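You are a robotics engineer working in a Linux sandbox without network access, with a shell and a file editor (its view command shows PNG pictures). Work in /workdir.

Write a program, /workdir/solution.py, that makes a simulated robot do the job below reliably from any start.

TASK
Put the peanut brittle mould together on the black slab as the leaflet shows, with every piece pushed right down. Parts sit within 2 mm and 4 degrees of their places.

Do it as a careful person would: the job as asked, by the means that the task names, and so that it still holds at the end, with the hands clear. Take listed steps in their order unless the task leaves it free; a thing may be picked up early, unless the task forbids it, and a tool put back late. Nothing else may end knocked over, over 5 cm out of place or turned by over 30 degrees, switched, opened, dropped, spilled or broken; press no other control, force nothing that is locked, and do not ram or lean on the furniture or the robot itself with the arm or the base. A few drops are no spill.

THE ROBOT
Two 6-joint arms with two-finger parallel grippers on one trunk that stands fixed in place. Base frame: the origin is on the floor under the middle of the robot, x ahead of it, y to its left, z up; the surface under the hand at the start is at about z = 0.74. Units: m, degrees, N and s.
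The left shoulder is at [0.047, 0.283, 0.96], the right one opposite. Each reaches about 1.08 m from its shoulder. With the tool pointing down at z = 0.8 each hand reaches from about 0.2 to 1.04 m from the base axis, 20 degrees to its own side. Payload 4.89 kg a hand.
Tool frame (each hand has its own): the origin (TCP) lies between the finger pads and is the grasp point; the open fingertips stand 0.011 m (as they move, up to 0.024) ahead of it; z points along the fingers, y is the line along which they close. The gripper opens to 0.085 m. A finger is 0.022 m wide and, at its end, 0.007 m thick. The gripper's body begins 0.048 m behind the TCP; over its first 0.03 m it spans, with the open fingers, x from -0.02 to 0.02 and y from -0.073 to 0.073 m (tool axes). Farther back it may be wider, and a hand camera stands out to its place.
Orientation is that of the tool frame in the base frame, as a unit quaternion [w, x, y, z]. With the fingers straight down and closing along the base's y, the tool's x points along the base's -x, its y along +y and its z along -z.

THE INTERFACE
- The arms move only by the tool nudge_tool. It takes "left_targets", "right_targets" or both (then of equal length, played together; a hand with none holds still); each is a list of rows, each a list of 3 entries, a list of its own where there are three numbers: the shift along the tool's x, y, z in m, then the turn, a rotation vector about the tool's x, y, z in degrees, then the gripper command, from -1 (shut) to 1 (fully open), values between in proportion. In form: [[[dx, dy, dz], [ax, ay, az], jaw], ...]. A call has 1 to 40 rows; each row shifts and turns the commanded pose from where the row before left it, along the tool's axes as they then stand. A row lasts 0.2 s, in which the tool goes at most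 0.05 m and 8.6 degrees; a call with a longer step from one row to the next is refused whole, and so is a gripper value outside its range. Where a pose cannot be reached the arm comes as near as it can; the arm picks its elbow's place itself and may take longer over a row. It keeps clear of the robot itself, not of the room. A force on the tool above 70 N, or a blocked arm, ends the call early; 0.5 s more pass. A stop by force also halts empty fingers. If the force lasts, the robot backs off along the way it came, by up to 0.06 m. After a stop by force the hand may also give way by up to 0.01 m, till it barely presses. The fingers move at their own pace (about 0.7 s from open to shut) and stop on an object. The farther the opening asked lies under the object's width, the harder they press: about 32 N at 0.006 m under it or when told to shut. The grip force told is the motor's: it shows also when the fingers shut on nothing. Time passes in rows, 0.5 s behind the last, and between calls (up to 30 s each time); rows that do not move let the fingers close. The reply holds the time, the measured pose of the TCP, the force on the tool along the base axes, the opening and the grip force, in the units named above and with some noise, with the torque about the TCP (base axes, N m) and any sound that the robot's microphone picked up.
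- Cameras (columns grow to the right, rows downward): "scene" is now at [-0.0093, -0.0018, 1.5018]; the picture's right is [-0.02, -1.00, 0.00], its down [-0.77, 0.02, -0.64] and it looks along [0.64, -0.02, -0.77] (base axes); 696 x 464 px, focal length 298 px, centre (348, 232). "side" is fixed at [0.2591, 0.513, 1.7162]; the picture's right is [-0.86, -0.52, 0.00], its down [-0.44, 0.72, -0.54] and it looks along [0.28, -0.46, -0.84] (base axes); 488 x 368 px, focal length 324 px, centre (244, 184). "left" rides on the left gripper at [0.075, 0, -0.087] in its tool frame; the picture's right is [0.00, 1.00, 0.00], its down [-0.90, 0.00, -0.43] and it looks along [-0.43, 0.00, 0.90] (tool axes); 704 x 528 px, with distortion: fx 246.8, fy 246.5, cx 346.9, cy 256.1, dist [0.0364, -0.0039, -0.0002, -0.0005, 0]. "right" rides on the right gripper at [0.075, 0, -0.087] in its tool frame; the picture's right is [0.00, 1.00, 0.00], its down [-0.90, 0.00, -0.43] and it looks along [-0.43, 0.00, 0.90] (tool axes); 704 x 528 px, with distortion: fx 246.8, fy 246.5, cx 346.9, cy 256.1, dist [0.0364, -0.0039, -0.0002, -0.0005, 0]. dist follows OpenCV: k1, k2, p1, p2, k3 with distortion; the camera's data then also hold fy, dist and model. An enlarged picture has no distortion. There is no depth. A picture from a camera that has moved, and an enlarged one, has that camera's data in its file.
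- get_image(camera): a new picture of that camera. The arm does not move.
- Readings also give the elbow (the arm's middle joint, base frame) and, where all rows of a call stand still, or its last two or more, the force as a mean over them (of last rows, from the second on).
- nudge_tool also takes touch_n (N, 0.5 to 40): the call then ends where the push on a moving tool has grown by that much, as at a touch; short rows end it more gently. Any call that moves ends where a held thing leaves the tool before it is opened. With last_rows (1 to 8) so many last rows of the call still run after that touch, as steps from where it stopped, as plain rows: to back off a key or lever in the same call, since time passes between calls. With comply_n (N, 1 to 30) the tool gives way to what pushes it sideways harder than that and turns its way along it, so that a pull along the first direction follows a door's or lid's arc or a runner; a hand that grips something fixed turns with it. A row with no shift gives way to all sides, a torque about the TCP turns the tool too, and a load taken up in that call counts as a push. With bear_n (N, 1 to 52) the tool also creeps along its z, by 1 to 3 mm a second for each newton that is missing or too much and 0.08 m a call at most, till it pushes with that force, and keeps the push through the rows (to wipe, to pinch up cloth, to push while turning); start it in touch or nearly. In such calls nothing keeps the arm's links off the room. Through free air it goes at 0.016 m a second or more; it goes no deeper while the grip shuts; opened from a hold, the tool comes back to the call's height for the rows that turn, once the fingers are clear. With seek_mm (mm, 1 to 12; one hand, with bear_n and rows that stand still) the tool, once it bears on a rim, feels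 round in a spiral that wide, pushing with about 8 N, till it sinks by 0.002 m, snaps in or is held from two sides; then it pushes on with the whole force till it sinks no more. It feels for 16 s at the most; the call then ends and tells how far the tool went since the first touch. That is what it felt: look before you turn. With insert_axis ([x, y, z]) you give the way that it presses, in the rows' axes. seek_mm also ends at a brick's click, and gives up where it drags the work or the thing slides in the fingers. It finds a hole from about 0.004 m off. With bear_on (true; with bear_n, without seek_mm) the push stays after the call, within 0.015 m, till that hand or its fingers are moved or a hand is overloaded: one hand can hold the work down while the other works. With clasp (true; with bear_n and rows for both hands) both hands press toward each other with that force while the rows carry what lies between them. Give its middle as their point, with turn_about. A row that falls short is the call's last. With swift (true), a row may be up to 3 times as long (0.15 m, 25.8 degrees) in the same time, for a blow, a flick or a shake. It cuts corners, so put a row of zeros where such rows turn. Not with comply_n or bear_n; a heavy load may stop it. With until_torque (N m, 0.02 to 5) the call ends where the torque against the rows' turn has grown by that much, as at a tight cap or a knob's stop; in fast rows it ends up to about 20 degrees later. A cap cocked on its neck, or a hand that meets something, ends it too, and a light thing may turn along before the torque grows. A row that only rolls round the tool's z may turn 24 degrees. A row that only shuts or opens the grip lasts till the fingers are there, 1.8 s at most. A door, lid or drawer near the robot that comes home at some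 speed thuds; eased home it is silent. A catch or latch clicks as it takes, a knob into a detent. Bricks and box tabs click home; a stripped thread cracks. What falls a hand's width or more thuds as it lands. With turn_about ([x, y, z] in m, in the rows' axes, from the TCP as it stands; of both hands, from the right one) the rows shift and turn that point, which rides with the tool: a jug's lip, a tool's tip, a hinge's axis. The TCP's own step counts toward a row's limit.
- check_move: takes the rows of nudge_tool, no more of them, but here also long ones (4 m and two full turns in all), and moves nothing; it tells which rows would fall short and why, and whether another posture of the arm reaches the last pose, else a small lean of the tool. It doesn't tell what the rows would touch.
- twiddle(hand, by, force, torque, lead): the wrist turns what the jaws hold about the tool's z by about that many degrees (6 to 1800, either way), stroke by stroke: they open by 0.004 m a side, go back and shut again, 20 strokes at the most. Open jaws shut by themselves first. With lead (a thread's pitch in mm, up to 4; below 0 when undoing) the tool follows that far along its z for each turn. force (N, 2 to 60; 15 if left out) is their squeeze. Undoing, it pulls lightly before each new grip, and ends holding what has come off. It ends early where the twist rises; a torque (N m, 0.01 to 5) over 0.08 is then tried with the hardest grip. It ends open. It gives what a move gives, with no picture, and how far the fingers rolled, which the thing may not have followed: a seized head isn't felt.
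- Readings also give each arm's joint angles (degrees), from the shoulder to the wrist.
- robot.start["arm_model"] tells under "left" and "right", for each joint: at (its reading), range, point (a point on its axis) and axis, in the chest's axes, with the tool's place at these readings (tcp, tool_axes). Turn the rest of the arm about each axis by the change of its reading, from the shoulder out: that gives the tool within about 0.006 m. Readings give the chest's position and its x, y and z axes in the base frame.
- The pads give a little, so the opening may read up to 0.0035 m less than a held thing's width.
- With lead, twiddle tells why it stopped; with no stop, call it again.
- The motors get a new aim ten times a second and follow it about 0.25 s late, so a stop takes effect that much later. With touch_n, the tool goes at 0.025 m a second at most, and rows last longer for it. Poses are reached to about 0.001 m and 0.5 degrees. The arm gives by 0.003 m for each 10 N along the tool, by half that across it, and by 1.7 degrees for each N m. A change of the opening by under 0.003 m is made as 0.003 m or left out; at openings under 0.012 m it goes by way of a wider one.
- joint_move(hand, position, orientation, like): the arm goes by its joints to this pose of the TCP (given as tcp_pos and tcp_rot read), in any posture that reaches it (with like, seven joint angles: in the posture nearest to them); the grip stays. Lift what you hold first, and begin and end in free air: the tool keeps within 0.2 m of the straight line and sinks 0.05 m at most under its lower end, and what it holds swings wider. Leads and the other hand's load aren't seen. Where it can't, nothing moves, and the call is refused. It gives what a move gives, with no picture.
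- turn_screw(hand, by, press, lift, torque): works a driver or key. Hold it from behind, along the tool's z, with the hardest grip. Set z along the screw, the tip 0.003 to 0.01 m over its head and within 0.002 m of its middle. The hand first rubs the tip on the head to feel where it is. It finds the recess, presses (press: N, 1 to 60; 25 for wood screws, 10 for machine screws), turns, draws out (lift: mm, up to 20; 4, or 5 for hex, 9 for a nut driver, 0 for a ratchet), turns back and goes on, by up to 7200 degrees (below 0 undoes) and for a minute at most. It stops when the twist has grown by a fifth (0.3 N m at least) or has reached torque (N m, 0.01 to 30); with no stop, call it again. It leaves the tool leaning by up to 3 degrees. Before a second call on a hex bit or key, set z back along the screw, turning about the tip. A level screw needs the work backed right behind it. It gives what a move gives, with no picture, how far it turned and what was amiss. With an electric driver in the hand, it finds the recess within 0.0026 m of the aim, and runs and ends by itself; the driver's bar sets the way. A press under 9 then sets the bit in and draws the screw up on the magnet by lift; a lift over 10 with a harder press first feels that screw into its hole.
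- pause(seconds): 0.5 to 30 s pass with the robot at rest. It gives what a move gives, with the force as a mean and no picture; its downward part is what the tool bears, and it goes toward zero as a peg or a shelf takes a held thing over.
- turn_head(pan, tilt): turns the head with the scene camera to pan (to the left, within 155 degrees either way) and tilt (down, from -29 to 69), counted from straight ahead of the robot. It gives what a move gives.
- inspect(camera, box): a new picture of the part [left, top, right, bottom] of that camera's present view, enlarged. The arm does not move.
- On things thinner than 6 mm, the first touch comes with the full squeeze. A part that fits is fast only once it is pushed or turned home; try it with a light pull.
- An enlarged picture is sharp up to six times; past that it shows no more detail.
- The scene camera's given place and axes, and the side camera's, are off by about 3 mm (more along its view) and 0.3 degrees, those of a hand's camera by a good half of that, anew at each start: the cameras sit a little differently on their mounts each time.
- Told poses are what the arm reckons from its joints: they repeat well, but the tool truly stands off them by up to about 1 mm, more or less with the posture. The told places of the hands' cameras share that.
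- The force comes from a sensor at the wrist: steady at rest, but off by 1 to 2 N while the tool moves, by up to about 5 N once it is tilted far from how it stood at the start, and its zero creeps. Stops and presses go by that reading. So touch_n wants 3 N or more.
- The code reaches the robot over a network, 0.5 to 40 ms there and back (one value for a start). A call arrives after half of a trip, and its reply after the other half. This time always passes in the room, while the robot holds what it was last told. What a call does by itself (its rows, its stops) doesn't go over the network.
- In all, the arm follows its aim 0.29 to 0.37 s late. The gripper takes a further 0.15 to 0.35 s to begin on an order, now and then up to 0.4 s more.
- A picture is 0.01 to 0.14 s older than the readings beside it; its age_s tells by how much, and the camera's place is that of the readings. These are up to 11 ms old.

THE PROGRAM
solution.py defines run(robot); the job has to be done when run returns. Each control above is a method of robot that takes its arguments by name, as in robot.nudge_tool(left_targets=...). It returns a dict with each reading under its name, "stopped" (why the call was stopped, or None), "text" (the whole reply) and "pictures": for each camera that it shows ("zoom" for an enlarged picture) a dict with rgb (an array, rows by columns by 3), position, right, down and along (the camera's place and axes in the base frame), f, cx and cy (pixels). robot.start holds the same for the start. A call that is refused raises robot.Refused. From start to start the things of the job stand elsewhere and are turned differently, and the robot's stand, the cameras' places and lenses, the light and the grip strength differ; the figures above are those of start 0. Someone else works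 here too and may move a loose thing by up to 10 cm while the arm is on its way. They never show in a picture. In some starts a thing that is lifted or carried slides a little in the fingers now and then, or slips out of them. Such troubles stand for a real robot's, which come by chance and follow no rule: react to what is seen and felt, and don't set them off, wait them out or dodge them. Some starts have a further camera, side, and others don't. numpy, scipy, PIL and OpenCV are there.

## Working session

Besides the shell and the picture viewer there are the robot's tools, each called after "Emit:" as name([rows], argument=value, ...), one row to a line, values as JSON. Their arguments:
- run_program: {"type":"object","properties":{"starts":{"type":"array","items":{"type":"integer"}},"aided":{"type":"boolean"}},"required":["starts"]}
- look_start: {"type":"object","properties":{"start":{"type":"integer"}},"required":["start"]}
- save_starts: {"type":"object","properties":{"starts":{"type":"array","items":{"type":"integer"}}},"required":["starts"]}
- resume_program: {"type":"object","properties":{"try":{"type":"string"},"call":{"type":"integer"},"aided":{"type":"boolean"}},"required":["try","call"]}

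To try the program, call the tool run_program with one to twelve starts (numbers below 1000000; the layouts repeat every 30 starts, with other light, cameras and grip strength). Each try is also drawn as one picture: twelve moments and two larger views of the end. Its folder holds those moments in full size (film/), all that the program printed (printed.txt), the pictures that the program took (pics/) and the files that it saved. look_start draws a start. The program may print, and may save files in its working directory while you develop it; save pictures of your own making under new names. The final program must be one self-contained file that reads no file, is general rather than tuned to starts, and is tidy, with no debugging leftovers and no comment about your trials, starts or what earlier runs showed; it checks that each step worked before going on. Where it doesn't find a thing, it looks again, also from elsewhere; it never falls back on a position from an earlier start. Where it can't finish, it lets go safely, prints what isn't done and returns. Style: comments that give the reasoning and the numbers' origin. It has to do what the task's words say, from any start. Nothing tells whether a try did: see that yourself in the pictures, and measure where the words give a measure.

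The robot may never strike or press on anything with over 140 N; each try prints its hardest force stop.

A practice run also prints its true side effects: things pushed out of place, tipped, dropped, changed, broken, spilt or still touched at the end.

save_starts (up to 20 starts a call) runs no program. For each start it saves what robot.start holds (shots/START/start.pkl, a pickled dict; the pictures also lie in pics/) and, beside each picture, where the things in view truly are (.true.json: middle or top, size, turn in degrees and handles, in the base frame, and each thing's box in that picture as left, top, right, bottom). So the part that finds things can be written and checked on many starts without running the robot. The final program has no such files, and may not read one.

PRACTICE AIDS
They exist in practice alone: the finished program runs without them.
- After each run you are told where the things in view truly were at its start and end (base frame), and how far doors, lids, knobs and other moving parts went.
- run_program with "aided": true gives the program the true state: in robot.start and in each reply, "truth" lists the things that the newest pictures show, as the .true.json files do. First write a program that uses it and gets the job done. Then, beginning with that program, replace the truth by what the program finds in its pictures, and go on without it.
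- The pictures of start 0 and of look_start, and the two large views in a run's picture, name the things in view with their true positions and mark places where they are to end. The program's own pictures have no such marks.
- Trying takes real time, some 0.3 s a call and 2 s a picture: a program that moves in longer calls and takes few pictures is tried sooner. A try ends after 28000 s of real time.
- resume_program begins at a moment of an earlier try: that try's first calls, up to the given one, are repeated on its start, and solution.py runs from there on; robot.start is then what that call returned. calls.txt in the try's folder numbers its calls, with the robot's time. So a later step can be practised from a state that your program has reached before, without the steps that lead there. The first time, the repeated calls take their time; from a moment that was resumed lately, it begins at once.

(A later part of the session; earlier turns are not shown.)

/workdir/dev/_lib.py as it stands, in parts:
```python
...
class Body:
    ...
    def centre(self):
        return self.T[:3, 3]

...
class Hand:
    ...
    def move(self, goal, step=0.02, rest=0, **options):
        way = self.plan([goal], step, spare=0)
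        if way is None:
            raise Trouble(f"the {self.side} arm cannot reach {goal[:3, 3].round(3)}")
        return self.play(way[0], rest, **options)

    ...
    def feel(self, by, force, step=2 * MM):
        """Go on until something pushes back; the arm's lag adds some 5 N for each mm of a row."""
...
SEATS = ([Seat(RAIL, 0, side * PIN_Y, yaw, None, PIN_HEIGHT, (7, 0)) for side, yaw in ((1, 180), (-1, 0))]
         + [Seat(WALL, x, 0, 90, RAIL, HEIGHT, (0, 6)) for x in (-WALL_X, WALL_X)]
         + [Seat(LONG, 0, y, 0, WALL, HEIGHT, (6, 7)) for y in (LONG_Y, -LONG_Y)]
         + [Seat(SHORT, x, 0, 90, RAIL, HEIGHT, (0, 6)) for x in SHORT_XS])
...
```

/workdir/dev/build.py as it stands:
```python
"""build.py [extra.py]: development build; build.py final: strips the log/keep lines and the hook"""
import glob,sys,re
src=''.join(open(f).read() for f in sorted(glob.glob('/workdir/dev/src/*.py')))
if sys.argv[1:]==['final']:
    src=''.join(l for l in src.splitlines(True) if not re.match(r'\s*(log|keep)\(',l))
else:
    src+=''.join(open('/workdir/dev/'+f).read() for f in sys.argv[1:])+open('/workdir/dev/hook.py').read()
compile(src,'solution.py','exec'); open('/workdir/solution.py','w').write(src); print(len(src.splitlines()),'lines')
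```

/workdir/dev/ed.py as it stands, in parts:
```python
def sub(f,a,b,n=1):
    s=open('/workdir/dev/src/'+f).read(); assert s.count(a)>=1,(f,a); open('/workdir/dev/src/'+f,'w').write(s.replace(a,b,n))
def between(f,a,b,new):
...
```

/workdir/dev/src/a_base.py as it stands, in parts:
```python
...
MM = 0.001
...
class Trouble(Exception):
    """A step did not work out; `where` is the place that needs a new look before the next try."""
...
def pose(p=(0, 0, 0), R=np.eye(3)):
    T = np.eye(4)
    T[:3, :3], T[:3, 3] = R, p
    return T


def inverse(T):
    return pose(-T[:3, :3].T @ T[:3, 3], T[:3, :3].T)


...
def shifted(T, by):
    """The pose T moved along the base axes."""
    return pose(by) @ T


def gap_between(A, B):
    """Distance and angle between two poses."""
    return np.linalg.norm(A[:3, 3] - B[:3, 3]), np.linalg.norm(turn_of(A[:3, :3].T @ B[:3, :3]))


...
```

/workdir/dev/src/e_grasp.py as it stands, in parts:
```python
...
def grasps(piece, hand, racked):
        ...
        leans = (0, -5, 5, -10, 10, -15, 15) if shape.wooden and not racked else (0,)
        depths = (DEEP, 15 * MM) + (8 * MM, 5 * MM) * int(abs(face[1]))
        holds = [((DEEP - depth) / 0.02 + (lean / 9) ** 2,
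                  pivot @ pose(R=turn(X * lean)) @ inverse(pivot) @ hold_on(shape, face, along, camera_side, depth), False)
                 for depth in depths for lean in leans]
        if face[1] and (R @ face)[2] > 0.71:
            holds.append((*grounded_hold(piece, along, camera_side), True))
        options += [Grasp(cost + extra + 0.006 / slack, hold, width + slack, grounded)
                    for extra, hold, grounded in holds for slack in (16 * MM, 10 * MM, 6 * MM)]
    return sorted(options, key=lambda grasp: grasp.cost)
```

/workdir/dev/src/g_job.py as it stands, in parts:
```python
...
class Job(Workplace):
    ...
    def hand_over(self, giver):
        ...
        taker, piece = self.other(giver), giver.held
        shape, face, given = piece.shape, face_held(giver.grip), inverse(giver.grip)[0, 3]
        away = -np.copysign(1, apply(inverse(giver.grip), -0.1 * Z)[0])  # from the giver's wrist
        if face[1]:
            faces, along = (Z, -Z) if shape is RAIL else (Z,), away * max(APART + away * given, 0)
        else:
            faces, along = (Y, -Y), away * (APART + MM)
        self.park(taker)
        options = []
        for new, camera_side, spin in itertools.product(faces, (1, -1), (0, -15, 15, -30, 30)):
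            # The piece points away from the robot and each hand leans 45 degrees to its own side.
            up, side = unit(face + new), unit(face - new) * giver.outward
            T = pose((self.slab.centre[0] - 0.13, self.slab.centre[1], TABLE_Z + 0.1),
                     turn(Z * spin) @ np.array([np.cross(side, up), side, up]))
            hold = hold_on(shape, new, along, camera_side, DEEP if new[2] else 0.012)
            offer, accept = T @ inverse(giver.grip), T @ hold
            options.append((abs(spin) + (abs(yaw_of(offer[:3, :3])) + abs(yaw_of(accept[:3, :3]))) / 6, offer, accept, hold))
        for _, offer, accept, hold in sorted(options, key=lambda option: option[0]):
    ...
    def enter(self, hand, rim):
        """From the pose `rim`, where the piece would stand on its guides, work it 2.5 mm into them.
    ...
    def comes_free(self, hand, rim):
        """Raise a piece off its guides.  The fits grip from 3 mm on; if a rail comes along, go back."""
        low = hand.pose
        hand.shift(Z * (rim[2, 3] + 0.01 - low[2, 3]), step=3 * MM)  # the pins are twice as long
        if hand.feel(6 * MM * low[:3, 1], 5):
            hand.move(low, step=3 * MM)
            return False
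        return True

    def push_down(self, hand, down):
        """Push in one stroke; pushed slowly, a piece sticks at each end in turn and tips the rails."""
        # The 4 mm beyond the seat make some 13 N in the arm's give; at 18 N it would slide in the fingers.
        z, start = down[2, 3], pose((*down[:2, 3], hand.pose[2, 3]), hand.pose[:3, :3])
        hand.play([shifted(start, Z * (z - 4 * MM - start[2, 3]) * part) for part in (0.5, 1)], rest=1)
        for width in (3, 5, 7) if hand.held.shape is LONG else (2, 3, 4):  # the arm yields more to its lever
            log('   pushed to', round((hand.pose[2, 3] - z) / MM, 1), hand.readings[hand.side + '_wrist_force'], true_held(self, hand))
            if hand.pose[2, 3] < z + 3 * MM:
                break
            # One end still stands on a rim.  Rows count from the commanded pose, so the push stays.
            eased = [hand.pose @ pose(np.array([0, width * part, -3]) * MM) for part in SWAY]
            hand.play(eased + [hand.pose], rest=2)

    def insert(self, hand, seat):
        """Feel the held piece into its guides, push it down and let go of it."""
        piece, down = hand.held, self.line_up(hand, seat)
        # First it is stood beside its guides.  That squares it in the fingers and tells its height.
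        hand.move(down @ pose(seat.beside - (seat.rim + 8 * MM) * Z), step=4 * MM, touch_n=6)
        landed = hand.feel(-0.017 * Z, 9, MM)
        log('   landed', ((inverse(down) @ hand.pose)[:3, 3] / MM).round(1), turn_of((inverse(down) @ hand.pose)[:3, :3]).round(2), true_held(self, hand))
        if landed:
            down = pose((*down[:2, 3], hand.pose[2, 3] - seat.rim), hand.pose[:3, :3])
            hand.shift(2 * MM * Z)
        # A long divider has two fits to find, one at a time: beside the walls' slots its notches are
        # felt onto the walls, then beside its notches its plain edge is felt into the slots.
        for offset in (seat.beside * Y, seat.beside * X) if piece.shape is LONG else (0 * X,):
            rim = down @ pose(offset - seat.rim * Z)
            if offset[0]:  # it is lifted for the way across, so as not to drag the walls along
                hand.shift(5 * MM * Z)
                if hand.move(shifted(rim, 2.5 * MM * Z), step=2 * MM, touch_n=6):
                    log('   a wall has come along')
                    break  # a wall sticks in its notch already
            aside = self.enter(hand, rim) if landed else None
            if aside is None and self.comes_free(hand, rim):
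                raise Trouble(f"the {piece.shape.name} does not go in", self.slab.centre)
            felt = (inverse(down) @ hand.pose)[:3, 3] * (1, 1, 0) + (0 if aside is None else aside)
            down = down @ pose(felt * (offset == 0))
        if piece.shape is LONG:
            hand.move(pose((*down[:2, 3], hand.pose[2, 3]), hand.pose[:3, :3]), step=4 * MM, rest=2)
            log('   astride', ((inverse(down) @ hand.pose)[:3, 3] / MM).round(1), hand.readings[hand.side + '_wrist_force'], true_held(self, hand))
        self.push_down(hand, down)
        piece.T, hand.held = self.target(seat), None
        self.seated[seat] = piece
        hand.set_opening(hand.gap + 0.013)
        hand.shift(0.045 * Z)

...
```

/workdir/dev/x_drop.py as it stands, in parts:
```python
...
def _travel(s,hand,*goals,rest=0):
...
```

```bash
cd /workdir/dev; cp -r src src_bak_ctx11; cat ed.py; cat > /tmp/e1.py <<'E'
import sys; sys.path.insert(0,'/workdir/dev')
from ed import *
g='g_job.py'
sub(g,'''        if hand.feel(6 * MM * low[:3, 1], 5):
''','''        if hand.feel(low[:3, :3] @ (0.01, 0.01, 0), 5):
''')
sub(g,'''        hand.move(down @ pose(seat.beside - (seat.rim + 8 * MM) * Z), step=4 * MM, touch_n=6)
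        landed = hand.feel(-0.017 * Z, 9, MM)
''','''        beside = down @ pose(seat.beside - seat.rim * Z)
        if hand.move(at_height(beside, hand.pose[2, 3]), step=5 * MM, touch_n=6):
            raise Trouble(f"the {piece.shape.name} hangs too low in the fingers", self.slab.centre)
        hand.move(shifted(beside, 8 * MM * Z), step=4 * MM, touch_n=6)
        landed = hand.feel(Z * (beside[2, 3] - 9 * MM - hand.pose[2, 3]), 9, MM)
''')
sub(g,'''            down = pose((*down[:2, 3], hand.pose[2, 3] - seat.rim), hand.pose[:3, :3])
''','''            down = pose((*down[:2, 3], hand.pose[2, 3] - seat.rim), hand.pose[:3, :3])
''')
sub(g,'''            aside = self.enter(hand, rim) if landed else None
            if aside is None and self.comes_free(hand, rim):
                raise Trouble(f"the {piece.shape.name} does not go in", self.slab.centre)
            felt = (inverse(down) @ hand.pose)[:3, 3] * (1, 1, 0) + (0 if aside is None else aside)
            down = down @ pose(felt * (offset == 0))
''','''            aside = self.enter(hand, rim) if landed else None
            if aside is None and landed and self.comes_free(hand, rim):
                raise Trouble(f"the {piece.shape.name} does not go in", self.slab.centre)
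            felt = (inverse(down) @ hand.pose)[:3, 3] * (1, 1, 0) + (0 if aside is None else aside)
            down = down @ pose(felt * (offset == 0))
            if aside is None:
                break  # it has found its way in by itself, and sticks
''')
sub(g,"hand.move(pose((*down[:2, 3], hand.pose[2, 3]), hand.pose[:3, :3]), step=4 * MM, rest=2)","hand.move(at_height(down, hand.pose[2, 3]), step=4 * MM, rest=2)")
sub(g,"z, start = down[2, 3], pose((*down[:2, 3], hand.pose[2, 3]), hand.pose[:3, :3])","z, start = down[2, 3], pose((*down[:2, 3], hand.pose[2, 3]), hand.pose[:3, :3])")
sub('a_base.py','''def gap_between(''','''def at_height(T, z):
    return shifted(T, Z * (z - T[2, 3]))


def gap_between(''')
sub('e_grasp.py','''                    for extra, hold, grounded in holds for slack in (16 * MM, 10 * MM, 6 * MM)]''','''                    for extra, hold, grounded in holds for slack in slacks[grounded and not shape.wooden:]]''')
sub('e_grasp.py','''    options = []
    for face, along''','''    slacks, options = (16 * MM, 10 * MM, 6 * MM), []  # a thin edge is caught best by a short stroke
    for face, along''')
E
python3 /tmp/e1.py; grep -n "at_height" src/*.py
```

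```text
def sub(f,a,b,n=1):
    s=open('/workdir/dev/src/'+f).read(); assert s.count(a)>=1,(f,a); open('/workdir/dev/src/'+f,'w').write(s.replace(a,b,n))
def between(f,a,b,new):
    """replace from the start of a up to (not including) b"""
    s=open('/workdir/dev/src/'+f).read(); i=s.index(a); j=s.index(b,i); open('/workdir/dev/src/'+f,'w').write(s[:i]+new+s[j:])
src/a_base.py:62:def at_height(T, z):
src/g_job.py:361:        if hand.move(at_height(beside, hand.pose[2, 3]), step=5 * MM, touch_n=6):
src/g_job.py:386:            hand.move(at_height(down, hand.pose[2, 3]), step=4 * MM, rest=2)
```

```bash
cd /workdir/dev; python3 multi.py 1 043_start33:435 043_start32:397 043_start44:603 043_start36:764 043_start44:912 043_start35:234 043_start44:42; python3 -c "import ast;ast.parse(open('/workdir/solution.py').read())"
```

```text
2028 lines
[(0.49, 0.62, 961), (0.17, 0.42, 884), (0.44, 0.61, 1274), (0.08, 0.42, 1688), (0.44, 0.63, 1858), (0.35, 0.76, 491), (0.35, 0.42, 83)]
```

Emit:
resume_program(try="043_start44", call=603, aided=true)

```text
start 44: the program ran to its end; ended at 1371 s after 46 calls; force stops 0; side effects: none; picture: runs/051_start44/film.png
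truly, at the start (base frame, m): stone slab middle [0.645, 0.081, 0.759], turned -98.0 degrees; grooved rail middle [0.712, 0.518, 0.751], turned -179.0 degrees; grooved rail middle [0.69, 0.404, 0.764], turned -173.0 degrees; long divider middle [0.696, 0.357, 0.764], turned 7.0 degrees; long divider middle [0.701, 0.313, 0.764], turned 7.0 degrees; end wall middle [0.777, -0.331, 0.754], turned -83.0 degrees; end wall middle [0.633, -0.42, 0.745], turned 17.0 degrees; short divider middle [0.675, -0.125, 0.764], turned 0.0 degrees; short divider middle [0.675, -0.164, 0.764], turned 0.0 degrees; short divider middle [0.675, -0.203, 0.764], turned 0.0 degrees; short divider middle [0.675, -0.242, 0.764], turned 0.0 degrees; short divider middle [0.675, -0.281, 0.764], turned 0.0 degrees; rail board middle [0.692, 0.387, 0.75], turned -83.0 degrees; divider board middle [0.675, -0.245, 0.75], turned -90.0 degrees; leaflet middle [0.97, 0.08, 0.873], turned -90.0 degrees
truly, at the end (base frame, m): stone slab middle [0.646, 0.082, 0.759], turned -98.0 degrees; grooved rail middle [0.718, 0.071, 0.772], turned 82.0 degrees; grooved rail middle [0.574, 0.092, 0.773], turned 82.0 degrees; long divider middle [0.626, 0.084, 0.772], turned 82.0 degrees; long divider middle [0.667, 0.078, 0.772], turned 82.0 degrees; end wall middle [0.662, 0.188, 0.772], turned 172.0 degrees; end wall middle [0.631, -0.025, 0.772], turned 172.0 degrees; short divider middle [0.656, 0.151, 0.772], turned -8.0 degrees; short divider middle [0.674, -0.144, 0.757], turned 0.0 degrees; short divider middle [0.651, 0.116, 0.772], turned -8.0 degrees; short divider middle [0.646, 0.081, 0.772], turned -8.0 degrees; short divider middle [0.675, -0.28, 0.764], turned 0.0 degrees; napkin middle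 [0.456, -0.629, 0.755], its own corners [[0.482, -0.604, 0.74], [0.526, -0.664, 0.759], [0.468, -0.76, 0.741], [0.345, -0.539, 0.741]], 38% lying open; rail board middle [0.692, 0.387, 0.75], turned -83.0 degrees; divider board middle [0.675, -0.244, 0.75], turned -90.0 degrees
enough
```

Emit:
resume_program(try="043_start32", call=397, aided=true)

```text
start 32: the program ran to its end; ended at 1002 s after 48 calls; force stops 0; side effects: none; picture: runs/052_start32/film.png
truly, at the start (base frame, m): stone slab middle [0.609, 0.121, 0.759], turned -91.0 degrees; grooved rail middle [0.626, 0.526, 0.762], turned 165.0 degrees; grooved rail middle [0.632, 0.432, 0.764], turned -175.0 degrees; long divider middle [0.636, 0.384, 0.764], turned 5.0 degrees; long divider middle [0.639, 0.34, 0.764], turned 5.0 degrees; end wall middle [0.729, -0.353, 0.745], turned -129.0 degrees; end wall middle [0.572, -0.388, 0.754], turned 136.0 degrees; short divider middle [0.628, -0.075, 0.764], turned 2.0 degrees; short divider middle [0.629, -0.114, 0.764], turned 2.0 degrees; short divider middle [0.631, -0.153, 0.764], turned 2.0 degrees; short divider middle [0.633, -0.192, 0.764], turned 2.0 degrees; short divider middle [0.634, -0.231, 0.764], turned 2.0 degrees; divider board middle [0.633, -0.195, 0.75], turned -88.0 degrees; rail board middle [0.633, 0.414, 0.75], turned -85.0 degrees
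truly, at the end (base frame, m): stone slab middle [0.61, 0.121, 0.759], turned -91.0 degrees; grooved rail middle [0.537, 0.122, 0.772], turned -91.0 degrees; grooved rail middle [0.683, 0.12, 0.772], turned -91.0 degrees; long divider middle [0.589, 0.121, 0.772], turned 90.0 degrees; long divider middle [0.631, 0.121, 0.772], turned 89.0 degrees; end wall middle [0.609, 0.013, 0.772], turned -1.0 degrees; end wall middle [0.611, 0.229, 0.772], turned 179.0 degrees; short divider middle [0.628, -0.075, 0.764], turned 2.0 degrees; short divider middle [0.63, -0.114, 0.764], turned 2.0 degrees; short divider middle [0.631, -0.153, 0.764], turned 2.0 degrees; short divider middle [0.633, -0.192, 0.764], turned 2.0 degrees; short divider middle [0.634, -0.231, 0.764], turned 2.0 degrees; napkin middle [0.406, -0.579, 0.755], its own corners [[0.432, -0.554, 0.74], [0.476, -0.614, 0.759], [0.418, -0.71, 0.741], [0.295, -0.489, 0.741]], 38% lying open; rail board middle [0.633, 0.413, 0.75], turned -85.0 degrees; divider board middle [0.633, -0.195, 0.75], turned -88.0 degrees
enough
```

```bash
cd /workdir; cut -c1-230 runs/051_start44/log.txt; echo; cut -c1-230 runs/052_start32/log.txt
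```

```text
[0] choose right short divider [659.1   5.  788.7] yaw  177.88 pitch  0.41 roll  90.77 cost 14.9 hold [-48.  28.  -0.] [ 0.34 -0.94  0.01] 0.038 True
[2]    measure [2] short divider [659.8   4.6 788.8] yaw  178.00 pitch -1.13 roll  90.75 moved [-0.7  0.1 -0.4] [0.8  0.62 0.95]
[4]    measure [4] short divider [659.9   4.4 789.5] yaw  178.02 pitch -1.18 roll  90.77 moved [-0.2  0.7 -0.2] [0.77 0.52 0.95]
[9]    shut 0.028 [ 0.0351 -0.0003  0.0349]
[10]    weight [ 0.6 -0.4  0.5]
[10] hand over right [0. 1. 0.] -0.045 yaws 8 0
[13]    measure [13] short divider [515.6  85.9 837.5] yaw -178.92 pitch  0.09 roll  45.26 moved [ 0.2 -3.   0.2] [0.7  0.41 0.94]
[15]    measure [15] short divider [515.8  85.8 837.4] yaw -179.03 pitch  0.12 roll  45.44 moved [-0.2 -0.1 -0.2] [0.73 0.74 0.93]
[18]    shut 0.0031 [0.     0.0002 0.0189]
[23]    line up: arm [ 0.34 -2.03 -0.59] [-0.06 -0.11 -0.01] met 0.63
[23]       in hand [ 0.27 -0.12  0.6 ] [0.   0.01 0.1 ] [0.74 0.69]
[26]    landed [ -0.7   6.1 -29.4] [-0.41 -0.1   0.2 ] true [28, 57] g4:29 
[30]    enter [-0.4 -0.1  1.9] [ 0.2 -0.  -0.1] -1.1 true [26, 55] g4:29 
[31]    pushed to 0.7 [-2.0, 0.5, 10.8] true [3, 32] g4:29 
[36]    pressed 8 3.4 -0.3
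[40]    pressed 8 -0.2 -0.3
[43] mould [0.85 0.85] r(0.9 0.0|0.69) r(0.6 0.0|0.68) e(0.3 0.0|0.56) e(0.5 0.0|0.56) l(1.1 0.0|0.62) l(1.0 0.0|0.72) s(0.8 0.0|0.67) s(0.7 0.0|0.65) s(0.6 0.0|0.74)
[43]    TRUE [0.646, 0.082] r0(1 -0 0 t180) r1(0 0 1 t4) e2(1 1 0 t2) e3(-0 0 0 t2) l4(1 0 0 t0) l5(1 1 0 t1) s6(0 0 0 t0) s7(1 0 0 t0) s8(1 0 0 t0)
[46] real 169 cpu 2 sim 1370.8

[0] choose left long divider  [632.5 334.5 750.2] yaw   20.59 pitch  0.21 roll  89.69 cost 16.1 hold [12. 28.  0.] [-0.34 -0.94 -0.01] 0.038 True
[2]    measure [2] long divider  [631.7 335.7 749.7] yaw   20.64 pitch -0.25 roll  89.71 moved [-0.3 -0.5 -1.4] [0.77 0.7  0.9 ]
[4]    measure [4] long divider  [631.8 335.7 750.3] yaw   20.62 pitch -0.25 roll  89.72 moved [ 0.1  0.6 -0. ] [0.73 0.74 0.9 ]
[6]    touched, short by -3.3
[8]    shut 0.0279 [-0.0014 -0.0007  0.028 ]
[9]    weight [0.  0.1 1. ]
[9] hand over left [0. 1. 0.] 0.011 yaws 172 0
[13]    measure [13] long divider  [480.6 124.6 839.6] yaw   -0.48 pitch  0.81 roll  45.29 moved [ 0.4  2.1 -1.2] [0.67 0.52 0.94]
[15]    measure [15] long divider  [479.4 124.5 839.3] yaw   -0.47 pitch  0.92 roll  45.24 moved [-1.2 -0.3 -0.1] [0.68 0.65 0.93]
[18]    shut 0.0032 [-0.035  -0.0001  0.0186]
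[23]    line up: arm [-0.6   0.32 -1.03] [0.04 0.   0.03] met 0.72
[23]       in hand [-2.52  0.07  2.22] [-0.   -0.16  0.01] [0.83 0.31]
[26]    landed [  5.9   7.  -30.8] [-0.08  0.04 -0.3 ] true [28, 56] 
[30]    enter [0.  0.1 2.3] [-0.2 -0.3 -0.4] 0.3 true [25, 54] 
[35]    enter [0.1 0.1 2.6] [-0.3 -1.  -0.9] -1.0 true [25, 54] 
[36]    astride [  1.5   0.2 -24.7] [1.2, -4.6, 1.9] true [24, 53] 
[37]    pushed to -0.6 [-0.3, -7.2, 9.3] true [0, 28] 
[42]    pressed 5 -0.6 -0.7
[45] mould [0.84 0.86] r(0.9 0.0|0.72) r(0.5 0.0|0.81) e(0.2 0.0|0.57) e(0.8 0.0|0.58) l(0.9 0.0|0.66) l(0.9 0.0|0.77)
[45]    TRUE [0.61, 0.121] r0(0 0 0 t0) r1(-0 -0 0 t180) e2(0 -0 0 t2) e3(-0 0 0 t2) l4(-0 -0 0 t0) l5(0 0 0 t0)
[48] real 169 cpu 2 sim 1002.0
```

```bash
cd /workdir/dev; cat x_drop.py; cat sum.sh stats.py; cat build.py; cat src/d_find.py
```

```text
# ---- test only: let go of each piece once, somewhere on its way
_tv=Workplace.travel
_dropped=set()
def _travel(s,hand,*goals,rest=0):
    seat=s.next_seat()
    if not hasattr(_travel,'rng'): _travel.rng=np.random.default_rng(int(s.slab.centre[0]*1e4)+globals().get('SEED',0))
    if hand.held and seat not in _dropped and SEATS.index(seat) in globals().get('DROP',range(11)):
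        _dropped.add(seat)
        way=hand.plan([goals[0]]) and s.route(hand,goals[0])
        if way:
            k=int(_travel.rng.uniform(0,1)*len(way)); way=way+[way[-1]]*4
            steps=[inverse(A)@B for A,B in zip([hand.pose]+way,way)]
            jaw=2*(hand.gap+0.006)/FULL_GAP-1
            rows=[[S[:3,3].tolist(),turn_of(S[:3,:3]).tolist(),jaw if i>=k-2 else -1] for i,S in enumerate(steps)][:k+4][:40]
            log('   DROP at row',k,'of',len(way)-4)
            piece,hand.held=hand.held,None
            hand.note(s.robot.nudge_tool(**{hand.side+'_targets':rows})); hand.set_opening(0)
            piece.T=hand.pose@hand.grip
            T=s.robot.calls[-1][2].get('truth',[])
            log('   FELL',*[(t['centre'],t['tilt'],t['yaw']) for t in T if t['name'].endswith(piece.shape.name) and (t['tilt']%180>5 or abs(t['centre'][2]-.764)>.003 and abs(t['centre'][2]-.772)>.001)])
            raise Trouble('dropped on purpose',piece.centre)
    return _tv(s,hand,*goals,rest=rest)
Workplace.travel=_travel
#!/bin/bash
# sum.sh NNN : troubles and the last truth of each start of a run
cd /workdir; for d in runs/$1*; do echo "== $d $(grep -h real $d/log.txt | cut -d' ' -f2-) enters: $(awk '/landed/{if(n)printf "%d ",n;n=0}/ enter /{n++}END{print n}' $d/log.txt)"; grep -E "TROUB|Trace|Error" $d/log.txt | cut -c1-130 | head -${2:-12}; grep TRUE $d/log.txt | tail -1 | cut -d' ' -f5-; done
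"""stats.py NNN..: per insertion: shape letter, number of enter readings / pushes"""
import sys,glob,re
for n in sys.argv[1:]:
    for d in sorted(glob.glob('/workdir/runs/%s_*'%n)):
        out=[];cur=None
        for l in open(d+'/log.txt'):
            if ' choose ' in l: shape=l.split()[3][0]
            if 'landed' in l: cur=[shape,0,0,0]; out.append(cur)
            elif ' enter ' in l and cur: cur[1]+=1
            elif 'pushed to' in l and cur: cur[2]+=1
            elif 'not right down' in l and cur: cur[3]='!'
        print(d[-11:],' '.join('%s%d/%d%s'%(s,e,p,x or '') for s,e,p,x in out))
"""build.py [extra.py]: development build; build.py final: strips the log/keep lines and the hook"""
import glob,sys,re
src=''.join(open(f).read() for f in sorted(glob.glob('/workdir/dev/src/*.py')))
if sys.argv[1:]==['final']:
    src=''.join(l for l in src.splitlines(True) if not re.match(r'\s*(log|keep)\(',l))
else:
    src+=''.join(open('/workdir/dev/'+f).read() for f in sys.argv[1:])+open('/workdir/dev/hook.py').read()
compile(src,'solution.py','exec'); open('/workdir/solution.py','w').write(src); print(len(src.splitlines()),'lines')
# ------------------------------------------------------------------------------- finding pieces
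# Pieces stand in racks, lean on boards, lie on their sides or have been dropped, so nothing is
# assumed about their poses: every straight edge in space is tried as a long edge of every piece.

def straight_edges(view):
    """End pixels of the picture's straight edges, by Hough voting; slots and grooves are bridged."""
    at, normal = view.edge_at, view.edge_normal
    bins = (np.rint(2 * heading(normal.T))[:, None] + np.arange(-14, 15)).astype(int) % 360
    angle = np.radians(bins / 2)
    distance = np.cos(angle) * at[:, :1] + np.sin(angle) * at[:, 1:]
    cells = bins * 1200 + np.rint(distance / 1.5).astype(int) + 600
    votes, unused, found = np.zeros(360 * 1200), np.ones(len(at), bool), []
    np.add.at(votes, cells, view.edge_strength[:, None])

    def line_through(points):
        run, middle = cv2.fitLine(points.astype(np.float32), cv2.DIST_L2, 0, 0.01, 0.01).reshape(2, 2)
        return middle, run, run[::-1] * (1, -1)

    while votes.max() > 10:
        voters = on = unused & (cells == votes.argmax()).any(1)
        for _ in range(2):
            middle, run, across = line_through(at[on])
            on = voters | unused & (np.abs((at - middle) @ across) < 1) & (np.abs(normal @ across) > 0.94)
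        points = at[on][np.argsort(at[on] @ run)]
        for part in np.split(points, 1 + np.flatnonzero(np.diff(points @ run) > 18)):
            if len(part) > 25:
                middle, run, _ = line_through(part)
                found.append(middle + np.outer((part[[0, -1]] - middle) @ run, run))
        np.subtract.at(votes, cells[on], view.edge_strength[on, None])
        unused &= ~on
    return np.reshape(found, (-1, 2, 2))


def line_responses(view, starts, ends, slack=0.9):
    """The mean edge response along each of many stretches in space."""
    points = starts[:, None] + np.linspace(0.03, 0.97, 24)[:, None] * (ends - starts)[:, None]
    uv, normal, _ = view.locate(points, unit(ends - starts)[:, None])
    return (view.response(uv, normal, slack) * (view.at(view.free, uv) > 0)).mean(1)


def lines_in_space(views):
    """Stretches just above the table that all views show as an edge, the best first."""
    rays = [view.rays(straight_edges(view)) for view in views]
    found = [np.zeros((0, 2, 3))]
    for a, b in itertools.combinations(range(len(views)), 2):
        i, j = np.indices((len(rays[a]), len(rays[b]))).reshape(2, -1)
        sights, eyes = (rays[a][i], rays[b][j]), (views[a].eye, views[b].eye)
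        planes = [unit(np.cross(sight[:, 0], sight[:, 1])) for sight in sights]
        run = np.cross(*planes) + 1e-12
        ends = np.concatenate([
            eyes[k] + sights[k] * (planes[1 - k] @ (eyes[1 - k] - eyes[k]))[:, None, None]
            / (sights[k] @ planes[1 - k][..., None] + 1e-12) for k in (0, 1)], axis=1)
        order = np.argsort((ends * run[:, None]).sum(-1), axis=1)
        shared = np.take_along_axis(ends, order[:, 1:3, None], axis=1)  # what both views show of it
        found.append(shared[(np.linalg.norm(run, axis=1) > 0.15) & (np.abs(unit(run)[:, 2]) < 0.6)
                            & (order[:, 0] // 2 != order[:, 1] // 2)
                            & (np.abs(shared[..., 2] - (TABLE_Z + 0.042)).max(1) < 0.045)])
    found = np.concatenate(found)
    length = np.linalg.norm(found[:, 1] - found[:, 0], axis=1)
    responses = np.array([line_responses(view, found[:, 0], found[:, 1]) for view in views])
    worth = np.minimum(length, 0.12) * (responses.mean(0) + responses.min(0)) * (length > 0.04)
    return found[[k for k in np.argsort(-worth) if worth[k] > 0.03]]


def pieces_along(line, shapes, views):
    """Poses of the shapes that have the line as a long edge and their other long edges on edges too."""
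    run, middle = unit(line[1] - line[0]), line.mean(0)
    level = unit(np.cross(Z, run))
    rolls = np.arange(0, 180, 7.5)
    frames = np.array([turn(run * roll) @ np.column_stack([run, level, np.cross(run, level)]) for roll in rolls])
    signs = CORNERS[:4] * (0, 1, 1)
    offsets, profiles = np.arange(-36, 36.1, 0.5) * MM, []
    for view in views:  # to one view all lines along `run` differ only in how far aside they seem
        aside = unit(np.cross(run, middle - view.eye))
        profiles.append((aside, line_responses(view, *(end + np.outer(offsets, aside) for end in line))))
    for shape in shapes:
        corners = (signs * shape.half) @ frames.transpose(0, 2, 1)  # by roll and corner
        edges = middle + corners[:, None] - corners[:, :, None]     # by roll, the line's corner and corner
        score = np.where(np.abs(wrap(rolls, 90)) < 1, 0.4, 0)[:, None]
        for view, (aside, profile) in zip(views, profiles):
            sight, ahead = edges - view.eye, np.cross(aside, run)
            shown = ((sight @ frames[:, None]) * signs < 0).any(-1)
            seems = (sight @ aside) / (sight @ ahead) * ((middle - view.eye) @ ahead)
            score = score + (shown * (np.interp(seems, offsets, profile) - 0.25)).sum(-1)
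        score[edges[..., 2].min(-1) - abs(line[1, 2] - line[0, 2]) / 2 < TABLE_Z - 3 * MM] = -np.inf
        for _ in range(2):
            roll, corner = np.unravel_index(score.argmax(), score.shape)
            if score[roll, corner] < 0.8:
                break
            score[np.abs(wrap(rolls - rolls[roll], 180)) < 20, corner] = -np.inf
            for flip in (0, 180):
                yield Body(shape, pose(middle - corners[roll, corner], frames[roll] @ turn(X * flip)))


def slide(body, views, reach):
    """Shift the body lengthwise, by up to `reach`, to where its edges are met best; tells how well."""
    steps = np.arange(0, reach, 2.2 / views[0].locate(body.centre, X)[2])  # about two pixels each
    shifts = np.r_[steps, -steps[1:]][:, None] * body.T[:3, 0]
    score, count = -0.03 * np.linalg.norm(shifts, axis=1) / MM * (reach < 0.01), 0
    for view in views:
        point, direction = visible_edges(body, view, anywhere=True)
        some = (np.arange(len(point)) % 2 == 0) | (np.abs(direction[:, 0]) < 0.9)
        point, direction = apply(body.T, point[some]), direction[some] @ body.T[:3, :3].T
        count += len(point)
        normal, uv = view.locate(point, direction)[1], view.project(point + shifts[:, None])[0]
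        score += ((view.response(uv, normal, 1.3) - 0.25) * (view.at(view.free, uv) > 0)).sum(1)
    body.T = shifted(body.T, shifts[score.argmax()])
    return score.max() / count


def slide_to_end(piece, view):
    """Shift a held piece lengthwise till its end under the camera is where the picture darkens most."""
    out = np.sign(apply(inverse(piece.T), view.eye)[0]) * piece.T[:3, 0]
    shifts = np.arange(-7, 7.1, 0.25)[:, None] * MM * out
    # A wooden end face is as bright as the top, so there the edge that seems farthest out counts.
    edges = piece.centre + piece.shape.half[0] * out + np.outer((1, -1)[:1 + piece.shape.wooden], piece.T[:3, 2] * HEIGHT / 2)
    edge = max(edges, key=lambda edge: unit(edge - view.eye) @ out)
    # In red, wood stands out from the slab; in blue, steel from both.
    light = view.at(view.rgb, view.project(edge + shifts)[0])[:, 0 if piece.shape.wooden else 2]
    fall = light[:-4] - light[4:]
    if fall.max() > 0.15 * light[0]:
        piece.T = shifted(piece.T, shifts[2 + fall.argmax()])


def square_up(body):
    """The roll of a thin piece shows poorly; within a few degrees of a face, it rests on that face."""
    off = wrap(heading(body.T[2, 2:0:-1]), 90)
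    if abs(off) < 8:
        body.T = body.T @ pose(R=turn(-off * X))
    return abs(off) < 8


def material(body, views, others=()):
    """How much of the body has its material's colour.  Steel mirrors, so only its top counts."""
    shares = []
    grid = np.column_stack([np.linspace(-0.92, 0.92, 20), np.tile((0.5, -0.5), 10), np.tile((0.5, -0.5), 10)])
    for view in views:
        for axis, side in itertools.product((1, 2), (-1, 1)):
            normal = side * body.T[:3, axis]
            if normal @ unit(view.eye - body.centre) > 0.3 and (body.shape.wooden or normal[2] > 0.7):
                points = apply(body.T, np.where(np.arange(3) == axis, side, grid) * body.shape.half)
                uv = view.project(points[~hidden(points, view.eye, others)])[0]
                red, yellow = view.at(view.tint, uv[view.at(view.free, uv) > 0]).T
                # The pieces' wood has about (0.35, 0.32), the boards (0.19, 0.33), steel (0, 0).
                shares += list(np.clip((red - 0.8 * yellow + 0.02) / 0.05, 0, 1) * np.clip(red / 0.07 - 1, 0, 1)
                               if body.shape.wooden else np.clip((0.26 - np.hypot(red, yellow)) / 0.1, 0, 1))
    return sum(shares) / (len(shares) + 1)


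def merit(body, views, others):
    """Edge points met count for a pose and those missed against it; so does how it would rest."""
    response, across = edge_responses(body, views, others)
    gap = clearance(body.boxes(), [TABLE] + [part for other in others if other is not body for part in other.boxes()])
    if gap < -3 * MM or (response[~across] - 0.3).sum() <= 0 or (response[across] - 0.08).sum() <= 0:
        return 0.0
    roll = abs(heading(body.T[2, 2:0:-1]))
    rests = (1 if gap < 3 * MM else 0.7) * np.interp(abs(wrap(roll, 90)), (3, 12, 20), (1, 0.88, 0.65))
    if roll > 135 and not body.shape.wooden:  # thin steel stands only in a rack or seat, right side up
        rests *= 0.7
    score = (response - 0.2).sum() / len(views) / np.sqrt(body.shape.half[0] / MM)
    return rests * material(body, views, others) ** 2 * score


def on_body(line, body, within=2.5 * MM):
    points = apply(inverse(body.T), line[0] + np.array([[0.2], [0.8]]) * (line[1] - line[0]))
    return np.all(np.abs(points) < body.shape.half + within)


def alike(a, b):
    """Whether two guesses would come to the same when slid and fitted."""
    relative = inverse(a.T) @ b.T
    notched = 1 if a.shape is RAIL else 2
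    return (a.shape is b.shape and abs(relative[0, 0]) > 0.9997 and relative[notched, notched] > 0.99
            and np.all(np.abs(relative[:3, 3]) < (0.02, 1.5 * MM, 1.5 * MM)))


def unexplained(view, known):
    """The view without the known bodies' edges: two dividers side by side outline a third, lying flat."""
    taken = np.zeros_like(view.free)
    for body in known:
        point, direction = visible_edges(body, view, known)
        strokes = view.project(apply(body.T, point[:, None] + direction[:, None] * [[-2 * MM], [2 * MM]]))[0]
        cv2.polylines(taken, strokes.round().astype(np.int32), False, 1, 2)
    rest = copy.copy(view)
    rest.edge_strength = view.edge_strength * (view.at(taken, view.edge_at) == 0)
    return rest


SURE, LIKELY = 6.5, 3.3  # merits: pieces in plain view reach 5 and more, shadows and grain up to 3


def find_pieces(views, shapes, known):
    """All pieces of these shapes that the views show among the known bodies, each with its merit."""
    candidates, tried, sure = [], [], list(known)
    views = [unexplained(view, known) for view in views]
    for line in lines_in_space(views)[:200]:
        if any(on_body(line, body) for body in sure):
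            continue
        length, first = np.linalg.norm(line[1] - line[0]), len(candidates)
        for body in pieces_along(line, [shape for shape in shapes if length < 2 * shape.half[0] + 0.03], views):
            if any(alike(body, other) for other in tried) or material(body, views) < 0.45:
                continue
            tried.append(Body(body.shape, body.T))
            if slide(body, views, abs(body.shape.half[0] - length / 2) + 0.012) > 0.08:
                fit([(body, GUESSED)], views, known)
                if square_up(body):
                    fit([(body, SURVEYED)], views, known, 2 * MM)
                body.merit = merit(body, views, known)
                candidates.append(body)
        sure += [body for body in candidates[first:] if body.merit > SURE]
    found = []
    for body in sorted(candidates, key=lambda body: -body.merit):
        if body.merit > LIKELY and all(clearance(body.boxes(), other.boxes()) > -1.5 * MM for other in found):
            found.append(body)
    return found
```

```bash
cd /workdir/dev; python3 - <<'E'
s=open('x_drop.py').read()
s=s.replace("""    if not hasattr(_travel,'rng'): _travel.rng=np.random.default_rng(int(s.slab.centre[0]*1e4)+globals().get('SEED',0))
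    if hand.held and seat not in _dropped and SEATS.index(seat) in globals().get('DROP',range(11)):""","""    if not hasattr(_travel,'rng'):
        _travel.rng=np.random.default_rng(int(s.slab.centre[0]*1e4)+globals().get('SEED',0)); _travel.drop=_travel.rng.permutation(11)[:3]
    if hand.held and seat and seat not in _dropped and SEATS.index(seat) in _travel.drop:""")
open('x_drop.py','w').write(s)
E
python3 build.py x_drop.py
```

```text
2037 lines
```

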